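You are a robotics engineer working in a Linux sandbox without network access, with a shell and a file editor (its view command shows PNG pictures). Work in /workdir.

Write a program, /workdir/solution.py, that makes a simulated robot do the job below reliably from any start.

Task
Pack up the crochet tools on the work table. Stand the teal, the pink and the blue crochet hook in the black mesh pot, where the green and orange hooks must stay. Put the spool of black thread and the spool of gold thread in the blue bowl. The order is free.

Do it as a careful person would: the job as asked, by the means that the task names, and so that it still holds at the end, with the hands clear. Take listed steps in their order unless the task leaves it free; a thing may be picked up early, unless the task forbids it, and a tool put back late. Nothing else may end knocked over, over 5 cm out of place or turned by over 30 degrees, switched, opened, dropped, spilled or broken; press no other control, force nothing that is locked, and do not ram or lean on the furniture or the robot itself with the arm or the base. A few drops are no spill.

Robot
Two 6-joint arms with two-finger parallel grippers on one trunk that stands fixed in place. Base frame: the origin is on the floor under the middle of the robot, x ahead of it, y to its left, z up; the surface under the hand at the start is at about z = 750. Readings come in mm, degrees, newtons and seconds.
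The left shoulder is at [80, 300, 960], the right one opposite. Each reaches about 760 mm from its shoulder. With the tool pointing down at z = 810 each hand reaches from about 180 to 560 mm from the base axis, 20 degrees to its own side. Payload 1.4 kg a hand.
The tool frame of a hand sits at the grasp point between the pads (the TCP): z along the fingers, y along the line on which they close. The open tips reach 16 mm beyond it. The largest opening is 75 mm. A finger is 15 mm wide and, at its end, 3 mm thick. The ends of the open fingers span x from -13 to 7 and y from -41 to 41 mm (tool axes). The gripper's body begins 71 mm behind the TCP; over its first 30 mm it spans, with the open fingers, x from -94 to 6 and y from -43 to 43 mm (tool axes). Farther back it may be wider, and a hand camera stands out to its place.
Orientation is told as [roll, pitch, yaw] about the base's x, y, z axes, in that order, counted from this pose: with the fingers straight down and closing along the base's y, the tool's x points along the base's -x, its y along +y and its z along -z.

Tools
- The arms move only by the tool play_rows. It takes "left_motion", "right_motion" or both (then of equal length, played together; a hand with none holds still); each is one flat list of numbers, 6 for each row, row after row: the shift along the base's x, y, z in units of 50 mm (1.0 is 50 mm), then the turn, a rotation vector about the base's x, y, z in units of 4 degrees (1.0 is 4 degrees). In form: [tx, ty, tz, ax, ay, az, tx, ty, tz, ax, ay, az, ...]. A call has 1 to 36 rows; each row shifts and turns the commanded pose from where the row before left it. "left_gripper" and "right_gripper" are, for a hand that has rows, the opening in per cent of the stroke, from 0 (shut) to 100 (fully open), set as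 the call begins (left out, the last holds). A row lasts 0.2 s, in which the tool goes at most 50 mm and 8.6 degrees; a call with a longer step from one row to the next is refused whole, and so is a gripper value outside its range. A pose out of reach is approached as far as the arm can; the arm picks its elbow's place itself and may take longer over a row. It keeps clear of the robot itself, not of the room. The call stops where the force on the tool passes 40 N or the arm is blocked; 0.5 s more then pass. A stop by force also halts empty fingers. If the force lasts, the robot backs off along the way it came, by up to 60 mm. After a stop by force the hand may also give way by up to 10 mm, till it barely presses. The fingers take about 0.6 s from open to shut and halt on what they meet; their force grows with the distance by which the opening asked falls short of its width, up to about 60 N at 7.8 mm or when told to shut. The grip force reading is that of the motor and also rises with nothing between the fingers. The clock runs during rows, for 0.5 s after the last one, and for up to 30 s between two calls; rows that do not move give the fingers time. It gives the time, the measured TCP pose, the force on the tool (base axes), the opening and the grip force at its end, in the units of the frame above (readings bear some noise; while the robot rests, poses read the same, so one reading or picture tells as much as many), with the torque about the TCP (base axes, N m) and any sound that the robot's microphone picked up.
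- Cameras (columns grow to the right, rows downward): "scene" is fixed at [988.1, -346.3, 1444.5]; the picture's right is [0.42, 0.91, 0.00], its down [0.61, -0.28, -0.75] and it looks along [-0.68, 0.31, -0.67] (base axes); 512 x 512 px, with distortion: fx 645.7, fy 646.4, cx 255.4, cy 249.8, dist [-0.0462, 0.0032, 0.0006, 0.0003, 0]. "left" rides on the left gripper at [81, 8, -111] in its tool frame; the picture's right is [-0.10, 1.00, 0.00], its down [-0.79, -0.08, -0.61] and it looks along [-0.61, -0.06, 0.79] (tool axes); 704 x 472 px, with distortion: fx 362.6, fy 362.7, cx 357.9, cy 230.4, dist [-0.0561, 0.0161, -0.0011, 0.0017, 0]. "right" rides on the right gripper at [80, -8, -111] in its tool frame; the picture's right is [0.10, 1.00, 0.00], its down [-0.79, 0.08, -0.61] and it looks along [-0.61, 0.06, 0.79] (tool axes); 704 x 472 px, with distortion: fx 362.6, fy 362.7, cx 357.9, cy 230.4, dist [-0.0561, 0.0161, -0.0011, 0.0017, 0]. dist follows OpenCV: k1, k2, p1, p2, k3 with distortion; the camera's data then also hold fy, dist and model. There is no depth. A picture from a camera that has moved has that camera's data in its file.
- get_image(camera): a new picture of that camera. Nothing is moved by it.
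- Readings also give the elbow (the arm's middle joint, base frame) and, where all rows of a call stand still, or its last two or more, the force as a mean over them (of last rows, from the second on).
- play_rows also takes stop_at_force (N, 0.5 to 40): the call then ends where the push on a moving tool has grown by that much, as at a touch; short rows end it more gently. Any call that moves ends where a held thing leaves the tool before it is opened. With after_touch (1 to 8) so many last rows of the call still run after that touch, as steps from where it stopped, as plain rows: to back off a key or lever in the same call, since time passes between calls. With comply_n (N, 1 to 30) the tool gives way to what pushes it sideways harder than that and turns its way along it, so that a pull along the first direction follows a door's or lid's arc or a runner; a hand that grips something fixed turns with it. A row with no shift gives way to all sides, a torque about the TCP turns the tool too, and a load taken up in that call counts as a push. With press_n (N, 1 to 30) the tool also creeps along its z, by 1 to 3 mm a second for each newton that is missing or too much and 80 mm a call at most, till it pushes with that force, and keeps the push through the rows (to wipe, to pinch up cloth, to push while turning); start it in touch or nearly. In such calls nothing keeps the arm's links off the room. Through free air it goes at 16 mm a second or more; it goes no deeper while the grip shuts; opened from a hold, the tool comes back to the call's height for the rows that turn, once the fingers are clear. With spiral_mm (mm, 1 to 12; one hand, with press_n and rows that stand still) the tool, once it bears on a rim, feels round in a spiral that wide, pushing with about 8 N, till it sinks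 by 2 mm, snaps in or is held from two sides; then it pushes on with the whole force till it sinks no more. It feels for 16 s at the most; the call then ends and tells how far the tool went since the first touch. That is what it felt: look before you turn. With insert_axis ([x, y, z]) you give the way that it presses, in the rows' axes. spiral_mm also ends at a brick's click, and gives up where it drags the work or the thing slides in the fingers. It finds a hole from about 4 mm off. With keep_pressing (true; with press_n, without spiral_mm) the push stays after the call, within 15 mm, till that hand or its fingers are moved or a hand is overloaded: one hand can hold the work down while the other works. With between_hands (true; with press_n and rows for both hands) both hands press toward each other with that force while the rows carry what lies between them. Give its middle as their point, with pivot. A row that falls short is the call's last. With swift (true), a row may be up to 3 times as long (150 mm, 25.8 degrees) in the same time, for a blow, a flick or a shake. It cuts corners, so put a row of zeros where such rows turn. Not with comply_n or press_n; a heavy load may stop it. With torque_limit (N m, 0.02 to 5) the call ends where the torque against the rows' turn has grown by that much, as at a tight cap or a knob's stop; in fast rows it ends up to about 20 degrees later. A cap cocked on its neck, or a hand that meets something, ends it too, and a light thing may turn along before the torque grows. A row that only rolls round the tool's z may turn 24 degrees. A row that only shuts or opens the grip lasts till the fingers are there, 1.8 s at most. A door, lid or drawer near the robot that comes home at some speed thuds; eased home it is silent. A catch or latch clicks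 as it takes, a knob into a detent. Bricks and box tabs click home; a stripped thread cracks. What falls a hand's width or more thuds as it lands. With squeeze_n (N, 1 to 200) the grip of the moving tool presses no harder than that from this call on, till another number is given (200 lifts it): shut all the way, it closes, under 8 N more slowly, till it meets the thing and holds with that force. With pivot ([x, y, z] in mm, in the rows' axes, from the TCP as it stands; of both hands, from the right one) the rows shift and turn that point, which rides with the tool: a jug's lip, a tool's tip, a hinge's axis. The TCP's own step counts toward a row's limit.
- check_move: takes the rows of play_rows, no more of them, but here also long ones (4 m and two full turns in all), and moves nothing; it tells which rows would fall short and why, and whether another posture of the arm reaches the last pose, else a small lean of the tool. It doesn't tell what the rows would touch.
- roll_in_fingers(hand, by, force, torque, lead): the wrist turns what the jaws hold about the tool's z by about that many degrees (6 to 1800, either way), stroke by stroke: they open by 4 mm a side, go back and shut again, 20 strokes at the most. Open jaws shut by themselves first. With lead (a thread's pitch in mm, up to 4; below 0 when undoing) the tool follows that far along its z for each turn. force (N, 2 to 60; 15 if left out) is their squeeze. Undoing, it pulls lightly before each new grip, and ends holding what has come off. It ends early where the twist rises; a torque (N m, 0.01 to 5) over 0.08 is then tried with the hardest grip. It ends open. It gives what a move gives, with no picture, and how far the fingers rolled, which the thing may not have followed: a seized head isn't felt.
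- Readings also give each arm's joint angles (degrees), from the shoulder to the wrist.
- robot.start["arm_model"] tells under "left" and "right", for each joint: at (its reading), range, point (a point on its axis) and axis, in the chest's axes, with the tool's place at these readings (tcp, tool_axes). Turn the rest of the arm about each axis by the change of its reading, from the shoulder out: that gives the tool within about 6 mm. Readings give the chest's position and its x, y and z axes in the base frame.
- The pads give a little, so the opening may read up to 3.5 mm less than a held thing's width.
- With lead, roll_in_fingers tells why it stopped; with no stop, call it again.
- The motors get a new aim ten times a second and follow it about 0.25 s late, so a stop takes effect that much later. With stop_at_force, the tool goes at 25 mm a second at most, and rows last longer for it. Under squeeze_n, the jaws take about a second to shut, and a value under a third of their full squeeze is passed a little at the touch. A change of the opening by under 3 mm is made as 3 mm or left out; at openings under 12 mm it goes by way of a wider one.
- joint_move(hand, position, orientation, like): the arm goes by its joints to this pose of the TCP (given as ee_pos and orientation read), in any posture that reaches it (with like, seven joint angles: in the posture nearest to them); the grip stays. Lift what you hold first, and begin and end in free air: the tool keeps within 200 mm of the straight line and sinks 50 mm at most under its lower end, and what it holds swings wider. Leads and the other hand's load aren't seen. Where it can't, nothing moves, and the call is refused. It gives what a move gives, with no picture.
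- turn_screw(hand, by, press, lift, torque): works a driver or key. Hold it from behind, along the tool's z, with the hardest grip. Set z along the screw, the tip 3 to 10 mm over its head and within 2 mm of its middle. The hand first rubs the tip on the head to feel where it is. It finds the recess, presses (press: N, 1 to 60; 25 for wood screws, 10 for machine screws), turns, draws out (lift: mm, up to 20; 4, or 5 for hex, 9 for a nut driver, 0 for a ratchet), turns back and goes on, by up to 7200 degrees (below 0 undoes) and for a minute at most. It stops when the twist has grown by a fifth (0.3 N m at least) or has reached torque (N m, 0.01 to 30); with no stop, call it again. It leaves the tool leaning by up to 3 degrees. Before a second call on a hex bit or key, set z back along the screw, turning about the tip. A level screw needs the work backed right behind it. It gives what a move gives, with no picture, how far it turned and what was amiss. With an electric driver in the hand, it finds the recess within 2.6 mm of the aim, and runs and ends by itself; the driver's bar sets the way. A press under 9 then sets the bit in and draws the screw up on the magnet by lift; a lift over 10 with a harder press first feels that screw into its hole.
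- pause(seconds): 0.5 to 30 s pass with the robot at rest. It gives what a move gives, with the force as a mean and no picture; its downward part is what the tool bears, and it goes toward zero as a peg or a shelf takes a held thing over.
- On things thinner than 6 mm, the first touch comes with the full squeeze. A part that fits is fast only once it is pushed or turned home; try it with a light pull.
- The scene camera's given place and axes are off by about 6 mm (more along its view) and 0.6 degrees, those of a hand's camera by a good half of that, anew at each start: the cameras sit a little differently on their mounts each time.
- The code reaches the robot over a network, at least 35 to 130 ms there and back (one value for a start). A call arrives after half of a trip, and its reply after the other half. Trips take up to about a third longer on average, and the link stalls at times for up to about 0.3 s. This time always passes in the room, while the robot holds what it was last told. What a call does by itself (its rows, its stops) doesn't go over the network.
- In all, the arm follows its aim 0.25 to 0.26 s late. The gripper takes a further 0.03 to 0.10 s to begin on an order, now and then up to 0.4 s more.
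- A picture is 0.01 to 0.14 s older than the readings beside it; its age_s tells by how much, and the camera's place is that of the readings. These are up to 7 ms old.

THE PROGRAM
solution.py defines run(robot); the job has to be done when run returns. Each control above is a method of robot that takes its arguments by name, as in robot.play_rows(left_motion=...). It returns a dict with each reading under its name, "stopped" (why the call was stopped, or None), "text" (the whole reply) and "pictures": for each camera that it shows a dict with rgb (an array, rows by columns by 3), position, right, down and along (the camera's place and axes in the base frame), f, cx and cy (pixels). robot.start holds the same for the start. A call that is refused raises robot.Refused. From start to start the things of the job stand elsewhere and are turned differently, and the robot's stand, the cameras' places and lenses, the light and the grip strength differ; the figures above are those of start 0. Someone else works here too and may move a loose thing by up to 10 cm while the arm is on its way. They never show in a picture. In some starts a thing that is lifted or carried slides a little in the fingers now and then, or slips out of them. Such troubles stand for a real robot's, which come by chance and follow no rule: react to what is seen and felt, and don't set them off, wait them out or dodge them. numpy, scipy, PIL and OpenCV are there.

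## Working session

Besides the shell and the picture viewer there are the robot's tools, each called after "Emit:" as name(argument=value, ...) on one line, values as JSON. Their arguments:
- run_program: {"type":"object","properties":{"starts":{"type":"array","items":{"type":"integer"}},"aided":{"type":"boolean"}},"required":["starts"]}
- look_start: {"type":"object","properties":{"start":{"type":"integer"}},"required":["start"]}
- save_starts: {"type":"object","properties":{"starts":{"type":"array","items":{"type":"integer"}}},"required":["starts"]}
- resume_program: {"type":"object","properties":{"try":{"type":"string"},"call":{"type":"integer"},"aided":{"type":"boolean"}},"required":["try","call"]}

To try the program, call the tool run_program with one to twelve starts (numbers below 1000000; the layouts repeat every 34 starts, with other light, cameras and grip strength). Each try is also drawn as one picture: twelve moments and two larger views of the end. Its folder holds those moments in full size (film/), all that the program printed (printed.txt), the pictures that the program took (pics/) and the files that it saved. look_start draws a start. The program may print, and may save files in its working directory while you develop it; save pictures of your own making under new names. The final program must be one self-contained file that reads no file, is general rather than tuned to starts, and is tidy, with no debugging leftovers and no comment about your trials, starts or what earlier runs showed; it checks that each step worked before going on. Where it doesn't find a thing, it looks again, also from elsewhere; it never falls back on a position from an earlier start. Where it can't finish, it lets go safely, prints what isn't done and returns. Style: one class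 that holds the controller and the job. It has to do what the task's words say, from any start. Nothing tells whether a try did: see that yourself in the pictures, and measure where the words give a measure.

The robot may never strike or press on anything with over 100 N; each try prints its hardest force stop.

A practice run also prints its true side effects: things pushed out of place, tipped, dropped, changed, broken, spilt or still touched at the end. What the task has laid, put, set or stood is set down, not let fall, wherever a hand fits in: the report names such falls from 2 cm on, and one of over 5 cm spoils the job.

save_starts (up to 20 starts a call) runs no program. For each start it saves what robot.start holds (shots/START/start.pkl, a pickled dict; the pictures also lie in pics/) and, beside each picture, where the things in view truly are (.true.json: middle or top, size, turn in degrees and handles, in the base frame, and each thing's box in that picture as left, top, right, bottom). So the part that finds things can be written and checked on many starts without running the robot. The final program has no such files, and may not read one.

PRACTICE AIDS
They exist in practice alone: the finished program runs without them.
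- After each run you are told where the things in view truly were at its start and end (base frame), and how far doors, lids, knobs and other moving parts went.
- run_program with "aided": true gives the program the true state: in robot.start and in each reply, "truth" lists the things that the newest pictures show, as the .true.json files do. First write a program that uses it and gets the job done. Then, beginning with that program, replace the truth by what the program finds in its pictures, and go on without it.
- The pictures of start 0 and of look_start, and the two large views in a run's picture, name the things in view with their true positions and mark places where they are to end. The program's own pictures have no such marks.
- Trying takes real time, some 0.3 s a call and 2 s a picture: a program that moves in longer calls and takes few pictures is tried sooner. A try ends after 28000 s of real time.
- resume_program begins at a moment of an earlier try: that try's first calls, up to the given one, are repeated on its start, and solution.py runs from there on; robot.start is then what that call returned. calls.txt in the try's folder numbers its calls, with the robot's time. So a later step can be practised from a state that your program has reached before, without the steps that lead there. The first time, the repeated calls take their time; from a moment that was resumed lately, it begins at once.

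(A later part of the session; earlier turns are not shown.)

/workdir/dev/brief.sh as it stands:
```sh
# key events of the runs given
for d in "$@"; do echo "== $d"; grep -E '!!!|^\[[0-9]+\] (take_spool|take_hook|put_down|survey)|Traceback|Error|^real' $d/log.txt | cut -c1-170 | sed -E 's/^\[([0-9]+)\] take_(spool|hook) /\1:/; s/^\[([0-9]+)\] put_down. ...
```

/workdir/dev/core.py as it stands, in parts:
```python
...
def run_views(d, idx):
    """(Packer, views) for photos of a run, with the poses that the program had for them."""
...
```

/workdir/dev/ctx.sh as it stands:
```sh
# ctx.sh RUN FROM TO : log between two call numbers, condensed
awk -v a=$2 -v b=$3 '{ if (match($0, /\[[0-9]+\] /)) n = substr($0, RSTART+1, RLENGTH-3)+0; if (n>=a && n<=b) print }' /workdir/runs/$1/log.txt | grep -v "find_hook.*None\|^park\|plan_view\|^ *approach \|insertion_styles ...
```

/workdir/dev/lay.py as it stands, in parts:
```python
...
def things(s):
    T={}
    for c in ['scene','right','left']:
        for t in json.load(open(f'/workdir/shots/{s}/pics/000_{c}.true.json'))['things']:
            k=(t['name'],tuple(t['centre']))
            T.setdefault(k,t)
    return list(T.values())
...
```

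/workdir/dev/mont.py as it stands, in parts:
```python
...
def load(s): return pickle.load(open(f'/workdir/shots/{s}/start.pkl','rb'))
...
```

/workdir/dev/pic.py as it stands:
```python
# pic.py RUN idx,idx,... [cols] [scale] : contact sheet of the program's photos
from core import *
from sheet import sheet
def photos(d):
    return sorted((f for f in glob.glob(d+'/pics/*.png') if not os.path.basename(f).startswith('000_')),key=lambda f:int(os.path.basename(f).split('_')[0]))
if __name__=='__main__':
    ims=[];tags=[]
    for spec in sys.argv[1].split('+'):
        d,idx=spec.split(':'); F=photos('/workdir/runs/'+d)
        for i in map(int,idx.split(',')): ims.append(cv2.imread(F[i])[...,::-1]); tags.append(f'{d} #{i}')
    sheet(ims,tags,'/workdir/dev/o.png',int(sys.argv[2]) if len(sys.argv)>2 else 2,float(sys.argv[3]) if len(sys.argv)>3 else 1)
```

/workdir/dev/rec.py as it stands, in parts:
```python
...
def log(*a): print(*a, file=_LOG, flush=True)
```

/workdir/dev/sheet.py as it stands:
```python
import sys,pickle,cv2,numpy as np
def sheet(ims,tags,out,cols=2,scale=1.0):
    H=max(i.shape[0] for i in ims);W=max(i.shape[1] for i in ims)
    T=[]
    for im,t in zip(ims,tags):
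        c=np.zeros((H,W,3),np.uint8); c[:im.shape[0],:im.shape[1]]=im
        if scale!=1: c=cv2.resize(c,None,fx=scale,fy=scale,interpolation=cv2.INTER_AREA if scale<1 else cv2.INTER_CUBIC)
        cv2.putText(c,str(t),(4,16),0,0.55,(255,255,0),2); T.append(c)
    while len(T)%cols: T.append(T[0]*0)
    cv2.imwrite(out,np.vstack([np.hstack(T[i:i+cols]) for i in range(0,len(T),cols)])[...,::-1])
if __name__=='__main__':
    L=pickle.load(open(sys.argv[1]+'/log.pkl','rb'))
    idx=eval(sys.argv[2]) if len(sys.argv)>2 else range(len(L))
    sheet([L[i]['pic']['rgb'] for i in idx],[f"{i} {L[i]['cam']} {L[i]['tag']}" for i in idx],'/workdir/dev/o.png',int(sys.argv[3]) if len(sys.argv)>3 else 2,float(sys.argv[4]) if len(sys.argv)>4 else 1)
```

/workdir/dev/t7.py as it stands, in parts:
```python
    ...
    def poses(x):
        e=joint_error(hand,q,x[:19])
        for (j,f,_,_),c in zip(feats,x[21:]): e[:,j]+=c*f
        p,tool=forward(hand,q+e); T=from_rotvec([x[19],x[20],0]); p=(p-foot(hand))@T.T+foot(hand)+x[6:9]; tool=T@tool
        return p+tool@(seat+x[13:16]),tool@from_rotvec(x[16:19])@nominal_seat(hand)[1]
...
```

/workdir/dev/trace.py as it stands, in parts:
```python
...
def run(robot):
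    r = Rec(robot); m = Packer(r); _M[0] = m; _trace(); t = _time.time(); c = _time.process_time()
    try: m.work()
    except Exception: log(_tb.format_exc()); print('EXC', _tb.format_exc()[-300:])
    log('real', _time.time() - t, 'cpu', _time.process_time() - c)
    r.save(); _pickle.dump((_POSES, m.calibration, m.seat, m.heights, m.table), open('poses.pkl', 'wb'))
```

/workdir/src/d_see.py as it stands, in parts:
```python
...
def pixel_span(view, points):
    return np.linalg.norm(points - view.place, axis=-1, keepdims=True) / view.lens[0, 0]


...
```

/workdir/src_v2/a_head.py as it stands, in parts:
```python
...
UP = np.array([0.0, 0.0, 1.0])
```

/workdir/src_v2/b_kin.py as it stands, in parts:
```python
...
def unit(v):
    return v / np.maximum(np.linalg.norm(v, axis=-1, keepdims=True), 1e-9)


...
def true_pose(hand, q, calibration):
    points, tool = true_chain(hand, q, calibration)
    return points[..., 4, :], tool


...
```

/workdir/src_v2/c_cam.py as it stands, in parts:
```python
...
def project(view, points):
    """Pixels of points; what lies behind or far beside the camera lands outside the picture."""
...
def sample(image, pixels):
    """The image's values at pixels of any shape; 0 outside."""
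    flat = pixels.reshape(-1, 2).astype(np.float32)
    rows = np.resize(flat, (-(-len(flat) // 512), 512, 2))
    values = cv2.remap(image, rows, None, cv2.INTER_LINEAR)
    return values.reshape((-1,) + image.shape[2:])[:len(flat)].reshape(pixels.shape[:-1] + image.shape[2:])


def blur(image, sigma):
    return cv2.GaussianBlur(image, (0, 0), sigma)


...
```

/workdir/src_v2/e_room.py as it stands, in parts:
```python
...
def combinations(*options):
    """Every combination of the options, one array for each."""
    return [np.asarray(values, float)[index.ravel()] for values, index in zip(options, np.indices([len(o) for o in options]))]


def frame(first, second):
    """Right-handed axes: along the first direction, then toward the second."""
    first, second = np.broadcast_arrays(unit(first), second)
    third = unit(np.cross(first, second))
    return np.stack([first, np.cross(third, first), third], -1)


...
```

```bash
cd /workdir && sh dev/brief.sh runs/031_start20 runs/031_start16 runs/031_start7 runs/031_start25; sh dev/ctx.sh 031_start20 61 78 | grep -v find_hook; grep "identify gold\|plan_spool_pick.*gold" runs/031_start20/log.txt | cut -c1-150; grep -h "aim_at_spool" runs/031*/log.txt | sed -E 's/.*aim_at_spool (.).*score=(.*)>/\1\2/' | tr '\n' ' '
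```

```text
== runs/031_start20
0:SURVEY 35:black 61:gold !!! [73] play: the left arm's move was cut short (stopped in row 1 (left hand): the held thing left the tool; the commanded pose is now the measured one) 79:SURVEY 111:gold 111:teal 121:LAY 129:teal 163:pink 195:blue 204:LAY 214:blue 251:SURVEY 294:SURVEY 325:gold real 1241.630063533783 cpu 426.96205632 
== runs/031_start16
0:SURVEY 35:black 66:gold 91:teal !!! [100] play: the right arm's move was cut short (stopped in row 8 (right hand): the held thing left the tool; the commanded pose is now the measured one) 106:SURVEY 138:teal 147:LAY 155:pink 189:blue !!! [202] play: the right arm's move was cut short (stopped in row 8 (right hand): the held thing left the tool; the commanded pose is now the measured one) 208:SURVEY 240:blue 274:teal real 1120.0172514915466 cpu 365.168477387 
== runs/031_start7
0:SURVEY 35:black 61:gold 88:teal 100:LAY 108:teal 140:pink !!! [149] play: the right arm's move was cut short (stopped in row 9 (right hand): the held thing left the tool; the commanded pose is now the measured one) 155:SURVEY 187:pink 225:blue !!! [235] check_grip: the blue hook is not between the fingers 241:SURVEY 273:blue real 1188.673625946045 cpu 414.899150195 
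== runs/031_start25
0:SURVEY 35:black 62:gold 88:teal 97:LAY 105:teal 142:pink 174:blue !!! [184] play: the right arm's move was cut short (stopped in row 6 (right hand): the held thing left the tool; the commanded pose is now the measured one) 189:SURVEY 221:blue real 1004.6869606971741 cpu 250.455605989 
[61] travel left -> at[330.1,341.2,986.7] err[0.1,1.2,1.7] w75.0 g0
[61] take_spool gold
 plan_spool_pick left gold -> <left p[738.2,127.9,804.7] hd-11 pit68 yt0 c3.1 opening=46.00>
 plan_spool_pick right gold -> None
 plan_spool_drop left gold [46.9,0.,30.,-5.,0.,9.] True -> <left p[553.3,19.4,812.3] hd-30 pit69 yt0 c4.5 ends=[563.,13.9,757.8,562.2,14.4,813.8]>
 [61] approach gold <left p[738.2,127.9,804.7] hd-11 pit68 yt0 c5.3 opening=46.00>
  [62] set_opening left 60 -> at[329.5,341.3,986.8] err[-0.4,1.3,1.8] w60.1 g0
  [63] travel left -> at[737.8,128.3,859.2] err[-0.4,0.4,4.6] w60.1 g0
  [65] settle left 3.00 2 -> at[738.4,127.8,852.3] err[0.3,-0.1,-2.3] w60.1 g0
  [66] photo #22 left
  aim_at_spool gold [748.2,125.9,750.,748.2,125.9,806.] -> <ends=[748.,126.6,748.8,748.,126.6,804.8] score=0.51>
  plan_spool_pick left gold -> <left p[738.,128.5,804.7] hd-11 pit68 yt0 c3.0 opening=46.00>
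 [66] grasp gold <left p[738.,128.5,804.7] hd-11 pit68 yt0 c3.0 opening=46.00>
  [67] set_opening left 46.00 -> at[738.4,128.3,851.9] err[0.2,0.4,-2.7] w44.9 g0
  [68] glide left [738.,128.5,828.7] -> at[736.4,128.2,825.9] err[-1.6,-0.4,-2.8] w44.9 g0
  [69] glide left [738.,128.5,816.7] -> at[737.2,128.9,816.6] err[-0.7,0.3,-0.1] w44.9 g0
  [70] glide left [738.,128.5,804.7] -> at[741.,128.4,808.5] err[3.1,-0.1,3.9] w44.9 g0
  [71] photo #23 left
  aim_at_spool gold [748.,126.6,750.,748.,126.6,806.] -> <ends=[748.8,129.2,746.7,748.8,129.2,802.7] score=0.16>
  [72] settle left 2.00 -> at[737.8,127.9,805.1] err[-0.2,-0.7,0.4] w44.9 g0
!!! [73] play: the left arm's move was cut short (stopped in row 1 (left hand): the held thing left the tool; the commanded pose is now the measured one)
[73] recover 
 [75] set_opening left 46.00 -> at[736.8,128.2,803.1] err[-0.1,0.3,-0.4] w45.6 g0
 [76] glide left [738.3,128.2,852.3] -> at[736.9,128.4,842.5] err[-1.4,0.2,-9.7] w45.6 g0
 [77] travel left -> at[330.9,342.1,984.2] err[0.9,2.1,-0.8] w45.6 g0
 identify gold -> <ends=[748.2,125.9,750.,748.2,125.9,806.] score=0.48>
 plan_spool_pick left gold -> <left p[738.2,127.9,804.7] hd-11 pit68 yt0 c3.1 opening=46.00>
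 plan_spool_pick right gold -> None
  plan_spool_pick left gold -> <left p[738.,128.5,804.7] hd-11 pit68 yt0 c3.0 opening=46.00>
 identify gold -> <ends=[819.7,119.6,764.3,765.4,133.1,761.6] score=0.18>
 plan_spool_pick left gold -> None
 plan_spool_pick right gold -> None
 identify gold -> None
 identify gold -> <ends=[819.7,120.2,764.2,765.2,132.5,761.] score=0.19>
 plan_spool_pick left gold -> None
 plan_spool_pick right gold -> None
b0.51 b0.13 g0.51 g0.40 g0.11 b0.92 b0.83 b0.59 b0.30 g0.87 g0.68 g0.00 b0.51 b0.27 b0.15 g0.51 g0.16 b0.50 b0.58 b0.06 g0.48 g0.31 g0.14 b0.48 b0.00 g0.51 g0.19 g0.06 b0.51 b0.26 b0.06 g0.90 g0.50 g0.11 
```

```bash
cd /workdir/dev && python pic.py 031_start20:22,23,24 3 0.9; grep -n "^7[0-9] " ../runs/031_start20/calls.txt | head -8; python - <<'E'
import pickle
start,calls=pickle.load(open('/workdir/runs/031_start20/rec.pkl','rb'))
for i in range(68,75): n,kw,r=calls[i]; print(i+1,n,{k:v for k,v in kw.items() if 'motion' not in k},{k:v for k,v in r.items() if k.startswith('left') and 'joint' not in k and 'elbow' not in k}, r.get('sound'))
E
```

```text
70:70 155.9 s play_rows
71:71 155.9 s get_image
72:72 157.2 s play_rows
73:73 160.1 s play_rows
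74:74 161.7 s play_rows
75:75 163.5 s play_rows
76:76 165.7 s play_rows
77:77 170.1 s play_rows
69 play_rows {} {'left_ee_pos': [745.0, 135.4, 800.9], 'left_orientation': [-6.4, -63.2, -3.1], 'left_wrist_force': [-4.9, 0.8, 1.5], 'left_torque': [-0.01, 0.1, 0.03], 'left_gripper_width': 44.9, 'left_grip_force': 0.1} None
70 play_rows {} {'left_ee_pos': [748.9, 134.8, 792.7], 'left_orientation': [-6.8, -64.2, -3.0], 'left_wrist_force': [-6.3, 1.8, 2.5], 'left_torque': [-0.04, 0.04, 0.04], 'left_gripper_width': 44.9, 'left_grip_force': 0.1} None
71 get_image {'camera': 'left'} {} None
72 play_rows {} {'left_ee_pos': [745.4, 133.8, 789.3], 'left_orientation': [-6.4, -63.7, -3.3], 'left_wrist_force': [1.6, 0.4, -1.2], 'left_torque': [-0.09, -0.05, 0.06], 'left_gripper_width': 44.9, 'left_grip_force': 0.2} None
73 play_rows {'left_gripper': 0.0, 'squeeze_n': 12} {'left_ee_pos': [744.4, 133.8, 787.8], 'left_orientation': [-6.3, -63.4, -3.4], 'left_wrist_force': [9.1, -1.6, -1.9], 'left_mean force': [1.49, 0.02, 0.32], 'left_torque': [-0.03, 0.05, -0.03], 'left_gripper_width': 0.0, 'left_grip_force': 7.5} None
74 play_rows {} {'left_ee_pos': [744.5, 134.1, 787.4], 'left_orientation': [-6.3, -63.3, -3.4], 'left_wrist_force': [-0.8, 0.0, -0.2], 'left_mean force': [-1.36, 0.61, 0.45], 'left_torque': [0.03, 0.02, -0.01], 'left_gripper_width': 0.0, 'left_grip_force': 40.3} None
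75 play_rows {'left_gripper': 61.333333333333336} {'left_ee_pos': [744.3, 134.1, 787.4], 'left_orientation': [-6.3, -63.3, -3.4], 'left_wrist_force': [2.0, -0.1, 0.1], 'left_mean force': [2.63, -0.34, -0.51], 'left_torque': [0.03, 0.02, -0.03], 'left_gripper_width': 45.6, 'left_grip_force': 0.1} None
```

View /workdir/dev/o.png

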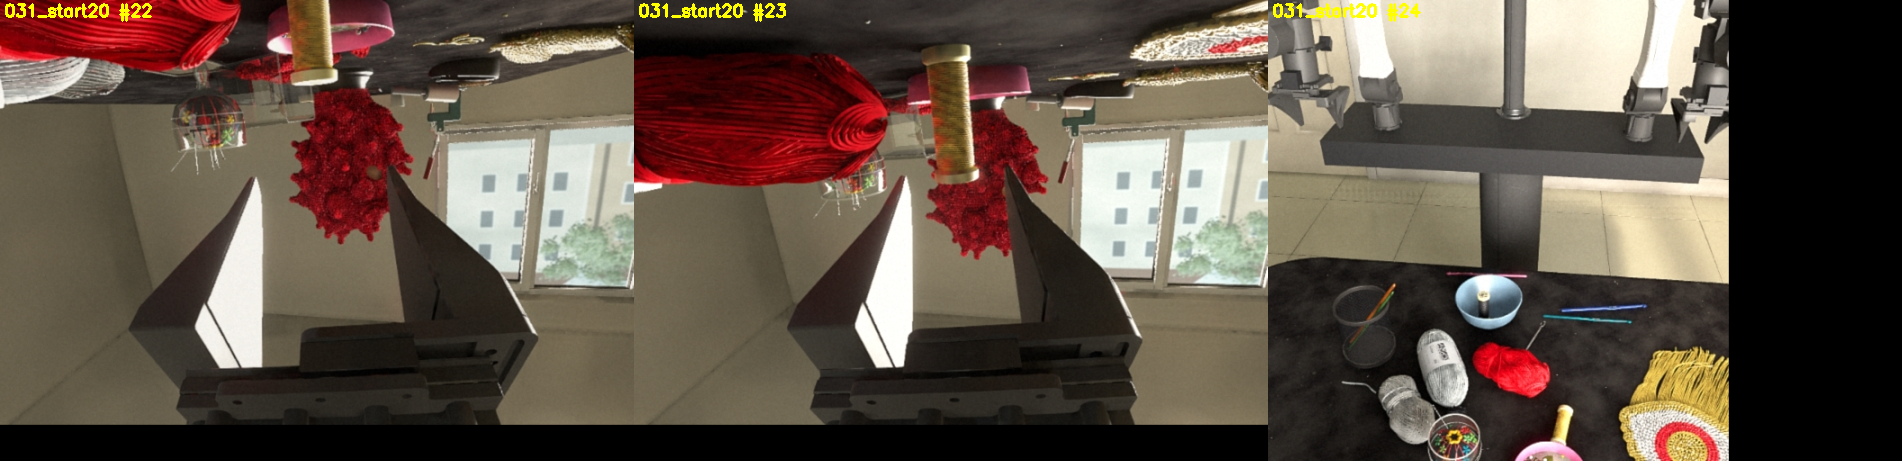

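```bash
cd /workdir/dev && cat > picks.py <<'E'
# all final close views before a spool is pinched: (run, photo, name, expected ends, plan line)
from core import *
import re
def picks(pattern='0[23][2-9 1]*'):
    out=[]
    for d in sorted(os.listdir('/workdir/runs')):
        f=f'/workdir/runs/{d}/log.txt'
        if int(d[:3])<19 or not os.path.exists(f) or not os.path.exists(f'/workdir/runs/{d}/poses.pkl'): continue
        L=open(f).read().split('\n')
        for k,l in enumerate(L):
            mm=re.search(r'\] grasp (black|gold) <(\w+) p(\[.*?\]) hd(-?\d+) pit(\d+) yt(-?\d+)',l)
            if not mm: continue
            blk='\n'.join(L[k:k+16]); ph=re.search(r'photo #(\d+)',blk)
            if not ph: continue
            w=re.search(r'set_opening \w+ 0 7 -> at(\[.*?\]).* w([\d.]+)',blk)
            out.append(Record(run=d,name=mm.group(1),hand=mm.group(2),p=np.array(eval(mm.group(3))),pitch=int(mm.group(5)),yt=int(mm.group(6)),photo=int(ph.group(1)),width=float(w.group(2)) if w else None,at=np.array(eval(w.group(1))) if w else None))
    return out
if __name__=='__main__':
    P=picks(); data=[]
    for r in P:
        m,(v,)=run_views(r.run,[r.photo])
        if r.name not in m.things: continue
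        v.maps={}; r.ends=m.things[r.name]; r.view=v; r.pose=true_pose(r.hand,v.q,m.calibration[r.hand]); r.heights=m.heights
        data.append(r)
    pickle.dump(data,open('/workdir/cache/picks.pkl','wb')); print(len(data))
E
python picks.py; cat > t31.py <<'E'
from core import *
D=pickle.load(open('/workdir/cache/picks.pkl','rb')); ims=[]
D=[r for r in D if r.pitch>=int(sys.argv[1]) and r.pitch<=int(sys.argv[2])][:36]
for r in D:
    v=r.view; u=project(v,r.ends.mean(0)); k=1.25
    M=np.array([[k,0,70-u[0]*k],[0,k,125-u[1]*k]])
    im=cv2.warpAffine((255*(v.rgb/255)**0.7).astype(np.uint8),M,(140,250))
    cv2.putText(im,f'{r.run[1:3]}_{r.run[9:]} p{r.pitch}',(2,12),0,0.45,(255,255,0),1); ims.append(im)
ims+=[0*ims[0]]*(-len(ims)%12)
cv2.imwrite('o.png',np.vstack([np.hstack(ims[i:i+12]) for i in range(0,len(ims),12)])[...,::-1])
E
python t31.py 53 90
```

```text
64
```

View /workdir/dev/o.png

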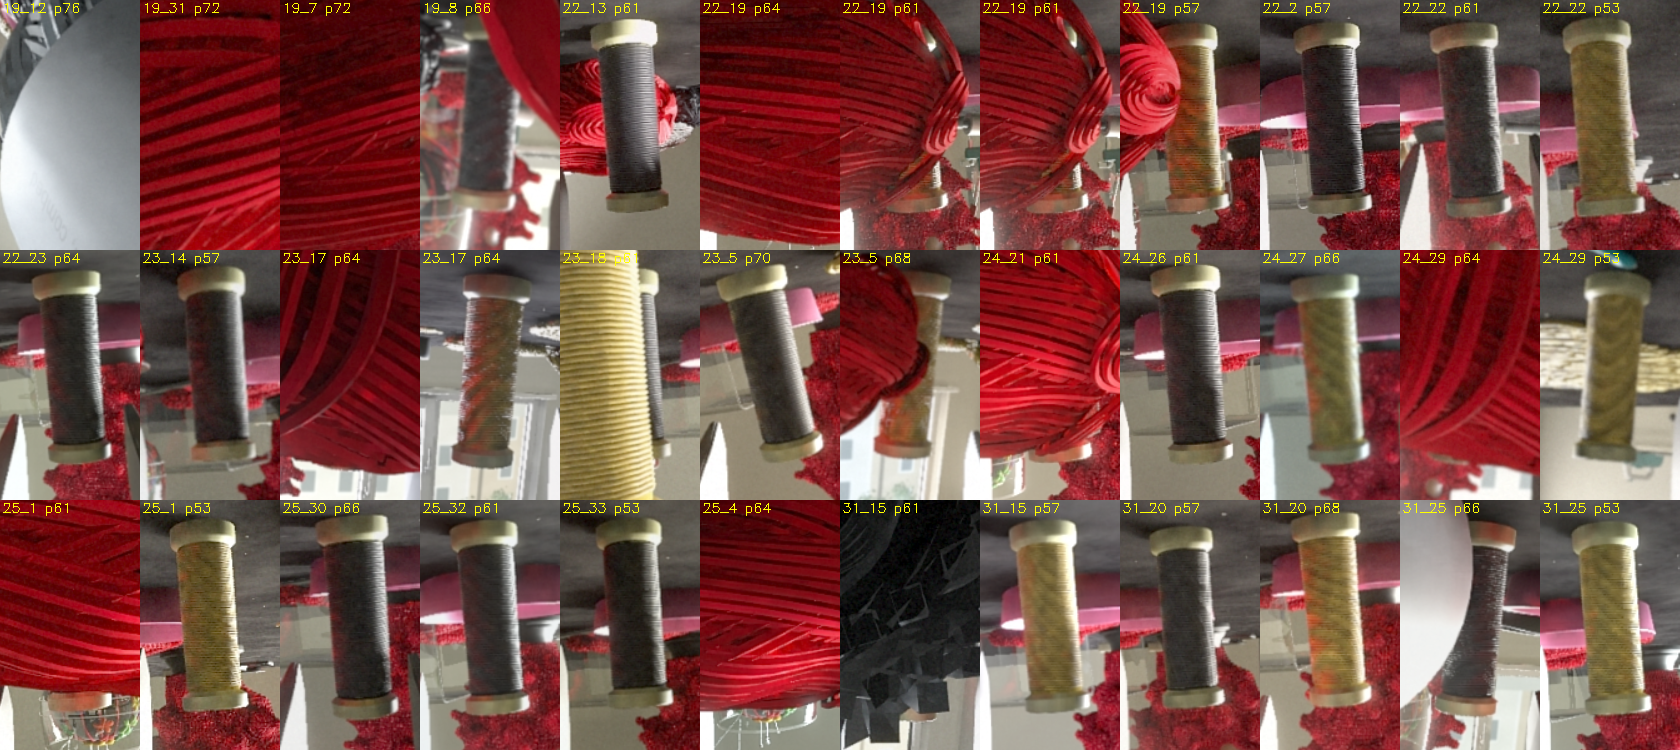

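```bash
cd /workdir/dev && cat > t32.py <<'E'
from core import *
D=pickle.load(open('/workdir/cache/picks.pkl','rb'))
def outline(view,middle,R=10.0,r=8.6,t=5.0,L=56.0):
    toward=unit((view.place-middle)*[1,1,0]); side=np.cross(UP,toward)
    arc=np.array([np.cos(a)*toward+np.sin(a)*side for a in np.linspace(-1.1,1.1,9)])
    h=view.place[2]-middle[2]
    pts=[];nrm=[]
    for z in (-L/2,-L/2+t,L/2-t,L/2):
        inner=abs(z)<L/2-1
        seen_face=(h-z)*(np.sign(z)*(-1 if inner else 1))>0
        if inner: pts.append(arc*(r if seen_face else R)+z*UP)
        else: pts.append(arc*R*(-1 if seen_face else 1)+z*UP)
        nrm.append(np.tile(UP,(9,1)))
    for s in (1,-1):
        pts.append(s*r*side+np.linspace(-20,20,12)[:,None]*UP+toward*r*r/140); nrm.append(np.tile(side,(12,1)))
        pts.append(s*R*side+np.array([-26.5,-24.5,24.5,26.5])[:,None]*UP); nrm.append(np.tile(side,(4,1)))
    return np.vstack(pts),np.vstack(nrm)
def fit(view,middle,**k):
    pts,nrm=outline(view,middle,**k); across=frame(middle-view.place,[0.01,0,1]); sc=0
    im=np.log(view.colour+12)
    for span,n,sig in (((10,7,7),(11,19,19),1.4),((3,1,1),(13,9,9),0.8)):
        g=blur(im,sig); span_px=pixel_span(view,middle)[0]
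        M=middle+np.column_stack(combinations(*[np.linspace(-s,s,c) for s,c in zip(span,n)]))@across.T
        P=M[:,None]+pts; step=nrm*span_px*sig*1.2
        a,b=project(view,P+step),project(view,P-step)
        e=np.linalg.norm(sample(g,a)-sample(g,b),axis=-1)
        s=np.sqrt(np.minimum(e,0.9)).mean(1)
        w=np.exp((s-s.max())/0.008); middle=w@M/w.sum()
    return middle,s.max()
if __name__=='__main__':
    ims=[];rows=[]
    for r in D:
        v=r.view; mid=r.ends.mean(0); m2,s=fit(v,mid); d=(m2-mid)
        fw=unit((mid-v.place)*[1,1,0]); p,ax=r.pose
        top=(m2+28*UP-r.p)@ax
        if s>0.6: rows.append([r.pitch,d@fw,d@np.cross(UP,fw),d[2]])
        print(r.run,r.name,r.hand,r.pitch,'s %.2f'%s,'depth %.1f side %.1f z %.1f'%(d@fw,d@np.cross(UP,fw),d[2]),'w',r.width)
        u=project(v,mid); k=1.25; M=np.array([[k,0,70-u[0]*k],[0,k,125-u[1]*k]])
        im=cv2.warpAffine((255*(v.rgb/255)**0.7).astype(np.uint8),M,(140,250))
        for q in project(v,m2+outline(v,m2)[0]): cv2.circle(im,tuple(np.round(M@[*q,1]).astype(int)),1,(0,255,0),-1)
        cv2.putText(im,f'{r.run[1:3]}_{r.run[9:]} {s:.2f}',(2,12),0,0.45,(255,255,0),1)
        if r.pitch>=57 and s>0.5: ims.append(im)
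    ims=ims[:24]; ims+=[0*ims[0]]*(-len(ims)%12)
    cv2.imwrite('o.png',np.vstack([np.hstack(ims[i:i+12]) for i in range(0,len(ims),12)])[...,::-1])
    rows=np.array(rows); print(rows.mean(0),rows.std(0))
E
python t32.py | sed 's/_start/_/' | awk '{printf "%s%s", $0, (NR%2? "  |  " : "\n")}'
```

```text
019_12 black right 76 s 0.22 depth 1.3 side -3.4 z 2.0 w 3.6  |  019_31 black left 72 s 0.45 depth -4.2 side -0.9 z -4.2 w 17.9
019_7 black right 72 s 0.40 depth -2.1 side -1.8 z 3.4 w 19.0  |  019_8 black right 66 s 0.51 depth 1.2 side 0.2 z -2.8 w 18.4
022_13 black left 61 s 0.73 depth -1.8 side 0.1 z -1.9 w 19.1  |  022_13 gold right 30 s 0.49 depth 1.4 side -0.6 z -1.2 w 18.2
022_19 black left 64 s 0.45 depth -5.4 side -2.4 z 5.6 w 18.8  |  022_19 gold left 61 s 0.52 depth 3.3 side 2.6 z 0.3 w None
022_19 gold left 61 s 0.51 depth -2.6 side 3.3 z -0.6 w None  |  022_19 gold left 57 s 0.64 depth -4.5 side 0.3 z -0.3 w 19.2
022_2 black left 57 s 0.74 depth -1.3 side 1.3 z 0.1 w 18.5  |  022_2 gold left 40 s 0.63 depth -8.7 side -0.1 z 5.8 w 19.2
022_22 black left 61 s 0.66 depth -3.7 side 0.8 z -0.6 w 19.0  |  022_22 gold left 53 s 0.69 depth -7.0 side -1.9 z -0.3 w 18.8
022_23 black left 64 s 0.75 depth -2.1 side 1.3 z -1.8 w 19.1  |  022_23 gold left 40 s 0.76 depth -4.1 side -0.0 z 0.1 w 18.3
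023_10 black left 40 s 0.75 depth -3.3 side 2.4 z 0.3 w 19.2  |  023_10 gold left 47 s 0.70 depth -2.3 side 0.0 z 0.4 w 19.2
023_11 black left 40 s 0.65 depth 0.5 side -0.1 z -1.3 w 18.9  |  023_11 gold left 30 s 0.66 depth -3.4 side -0.3 z -0.2 w 18.2
023_14 black left 57 s 0.66 depth -0.3 side 2.6 z -2.1 w 19.1  |  023_14 gold left 30 s 0.71 depth -5.8 side 0.2 z 0.8 w 18.1
023_17 black right 64 s 0.44 depth -2.5 side -6.3 z 3.2 w 19.2  |  023_17 gold right 64 s 0.69 depth -0.2 side -0.5 z -0.6 w 19.1
023_18 black left 61 s 0.53 depth -0.9 side 1.0 z -1.4 w 19.2  |  023_18 gold left 40 s 0.64 depth -4.5 side -0.2 z 0.4 w 18.2
023_5 black left 70 s 0.70 depth 0.9 side 1.5 z -2.1 w 19.1  |  023_5 gold right 68 s 0.61 depth 2.3 side -0.7 z -2.3 w 19.1
024_21 black left 61 s 0.51 depth 2.7 side 3.2 z -0.8 w 19.4  |  024_21 gold left 40 s 0.72 depth -4.1 side -0.2 z -0.5 w 18.2
024_24 black left 47 s 0.73 depth 0.6 side 1.4 z -0.5 w 19.0  |  024_24 gold left 40 s 0.69 depth -4.7 side -0.4 z 0.3 w 18.2
024_26 black left 61 s 0.68 depth -0.3 side 1.3 z -2.4 w 18.7  |  024_26 gold left 40 s 0.69 depth -3.9 side -0.5 z -0.5 w 18.4
024_27 black left 47 s 0.73 depth -2.9 side 0.3 z -0.2 w 19.0  |  024_27 gold left 66 s 0.68 depth -4.3 side 0.8 z -1.2 w 19.0
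024_28 black left 47 s 0.75 depth -1.2 side 0.4 z -0.9 w 18.9  |  024_28 gold left 30 s 0.63 depth -4.3 side -0.2 z 1.5 w 18.2
024_29 black right 64 s 0.40 depth -7.0 side 1.7 z 2.6 w 19.1  |  024_29 gold right 53 s 0.60 depth 7.7 side 0.8 z -1.0 w 18.6
025_1 black left 61 s 0.50 depth -3.8 side 1.2 z -3.2 w 19.0  |  025_1 gold left 53 s 0.71 depth -4.2 side -0.3 z -1.8 w 19.2
025_30 black left 66 s 0.74 depth 0.4 side 2.8 z -1.5 w 19.2  |  025_30 gold left 40 s 0.74 depth -2.9 side 1.0 z -0.3 w 19.0
025_32 black left 61 s 0.73 depth -3.7 side 0.5 z -0.4 w 19.0  |  025_32 gold left 30 s 0.66 depth -5.4 side 0.6 z 1.4 w 18.4
025_33 black left 53 s 0.70 depth 2.6 side 1.7 z -2.8 w 18.9  |  025_33 gold left 40 s 0.76 depth -3.0 side 0.2 z -1.8 w 18.5
025_4 black left 64 s 0.44 depth -0.8 side 0.7 z 3.6 w 19.1  |  025_4 gold left 30 s 0.71 depth -4.2 side 1.2 z -0.2 w 18.4
025_9 black left 40 s 0.75 depth -0.8 side 0.3 z -1.5 w 18.2  |  025_9 gold left 47 s 0.70 depth -3.8 side 0.9 z -0.7 w 18.6
031_15 black right 61 s 0.41 depth -3.0 side -0.0 z -1.0 w 19.5  |  031_15 gold left 57 s 0.64 depth -5.3 side 0.1 z -1.7 w 19.1
031_16 black left 40 s 0.68 depth -0.0 side 1.0 z -0.9 w 18.9  |  031_16 gold left 30 s 0.63 depth -3.7 side -0.2 z 1.3 w 18.5
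031_20 black left 57 s 0.69 depth 5.1 side -0.6 z -1.7 w 19.3  |  031_20 gold left 68 s 0.72 depth 4.6 side 1.3 z -2.9 w None
031_25 black right 66 s 0.57 depth -2.2 side 1.0 z -0.9 w 19.2  |  031_25 gold left 53 s 0.67 depth -3.3 side 0.5 z -0.3 w 19.2
031_7 black right 72 s 0.39 depth -2.5 side 1.1 z 3.0 w 19.8  |  031_7 gold right 66 s 0.71 depth -1.8 side 2.1 z -0.6 w 19.2
031_8 black right 66 s 0.49 depth 0.5 side 0.3 z -4.6 w 19.2  |  031_8 gold left 47 s 0.72 depth -2.6 side -1.1 z -0.7 w 19.2
[49.3 -2.1  0.5 -0.6] [12.   3.1  1.   1.4]  |  
```

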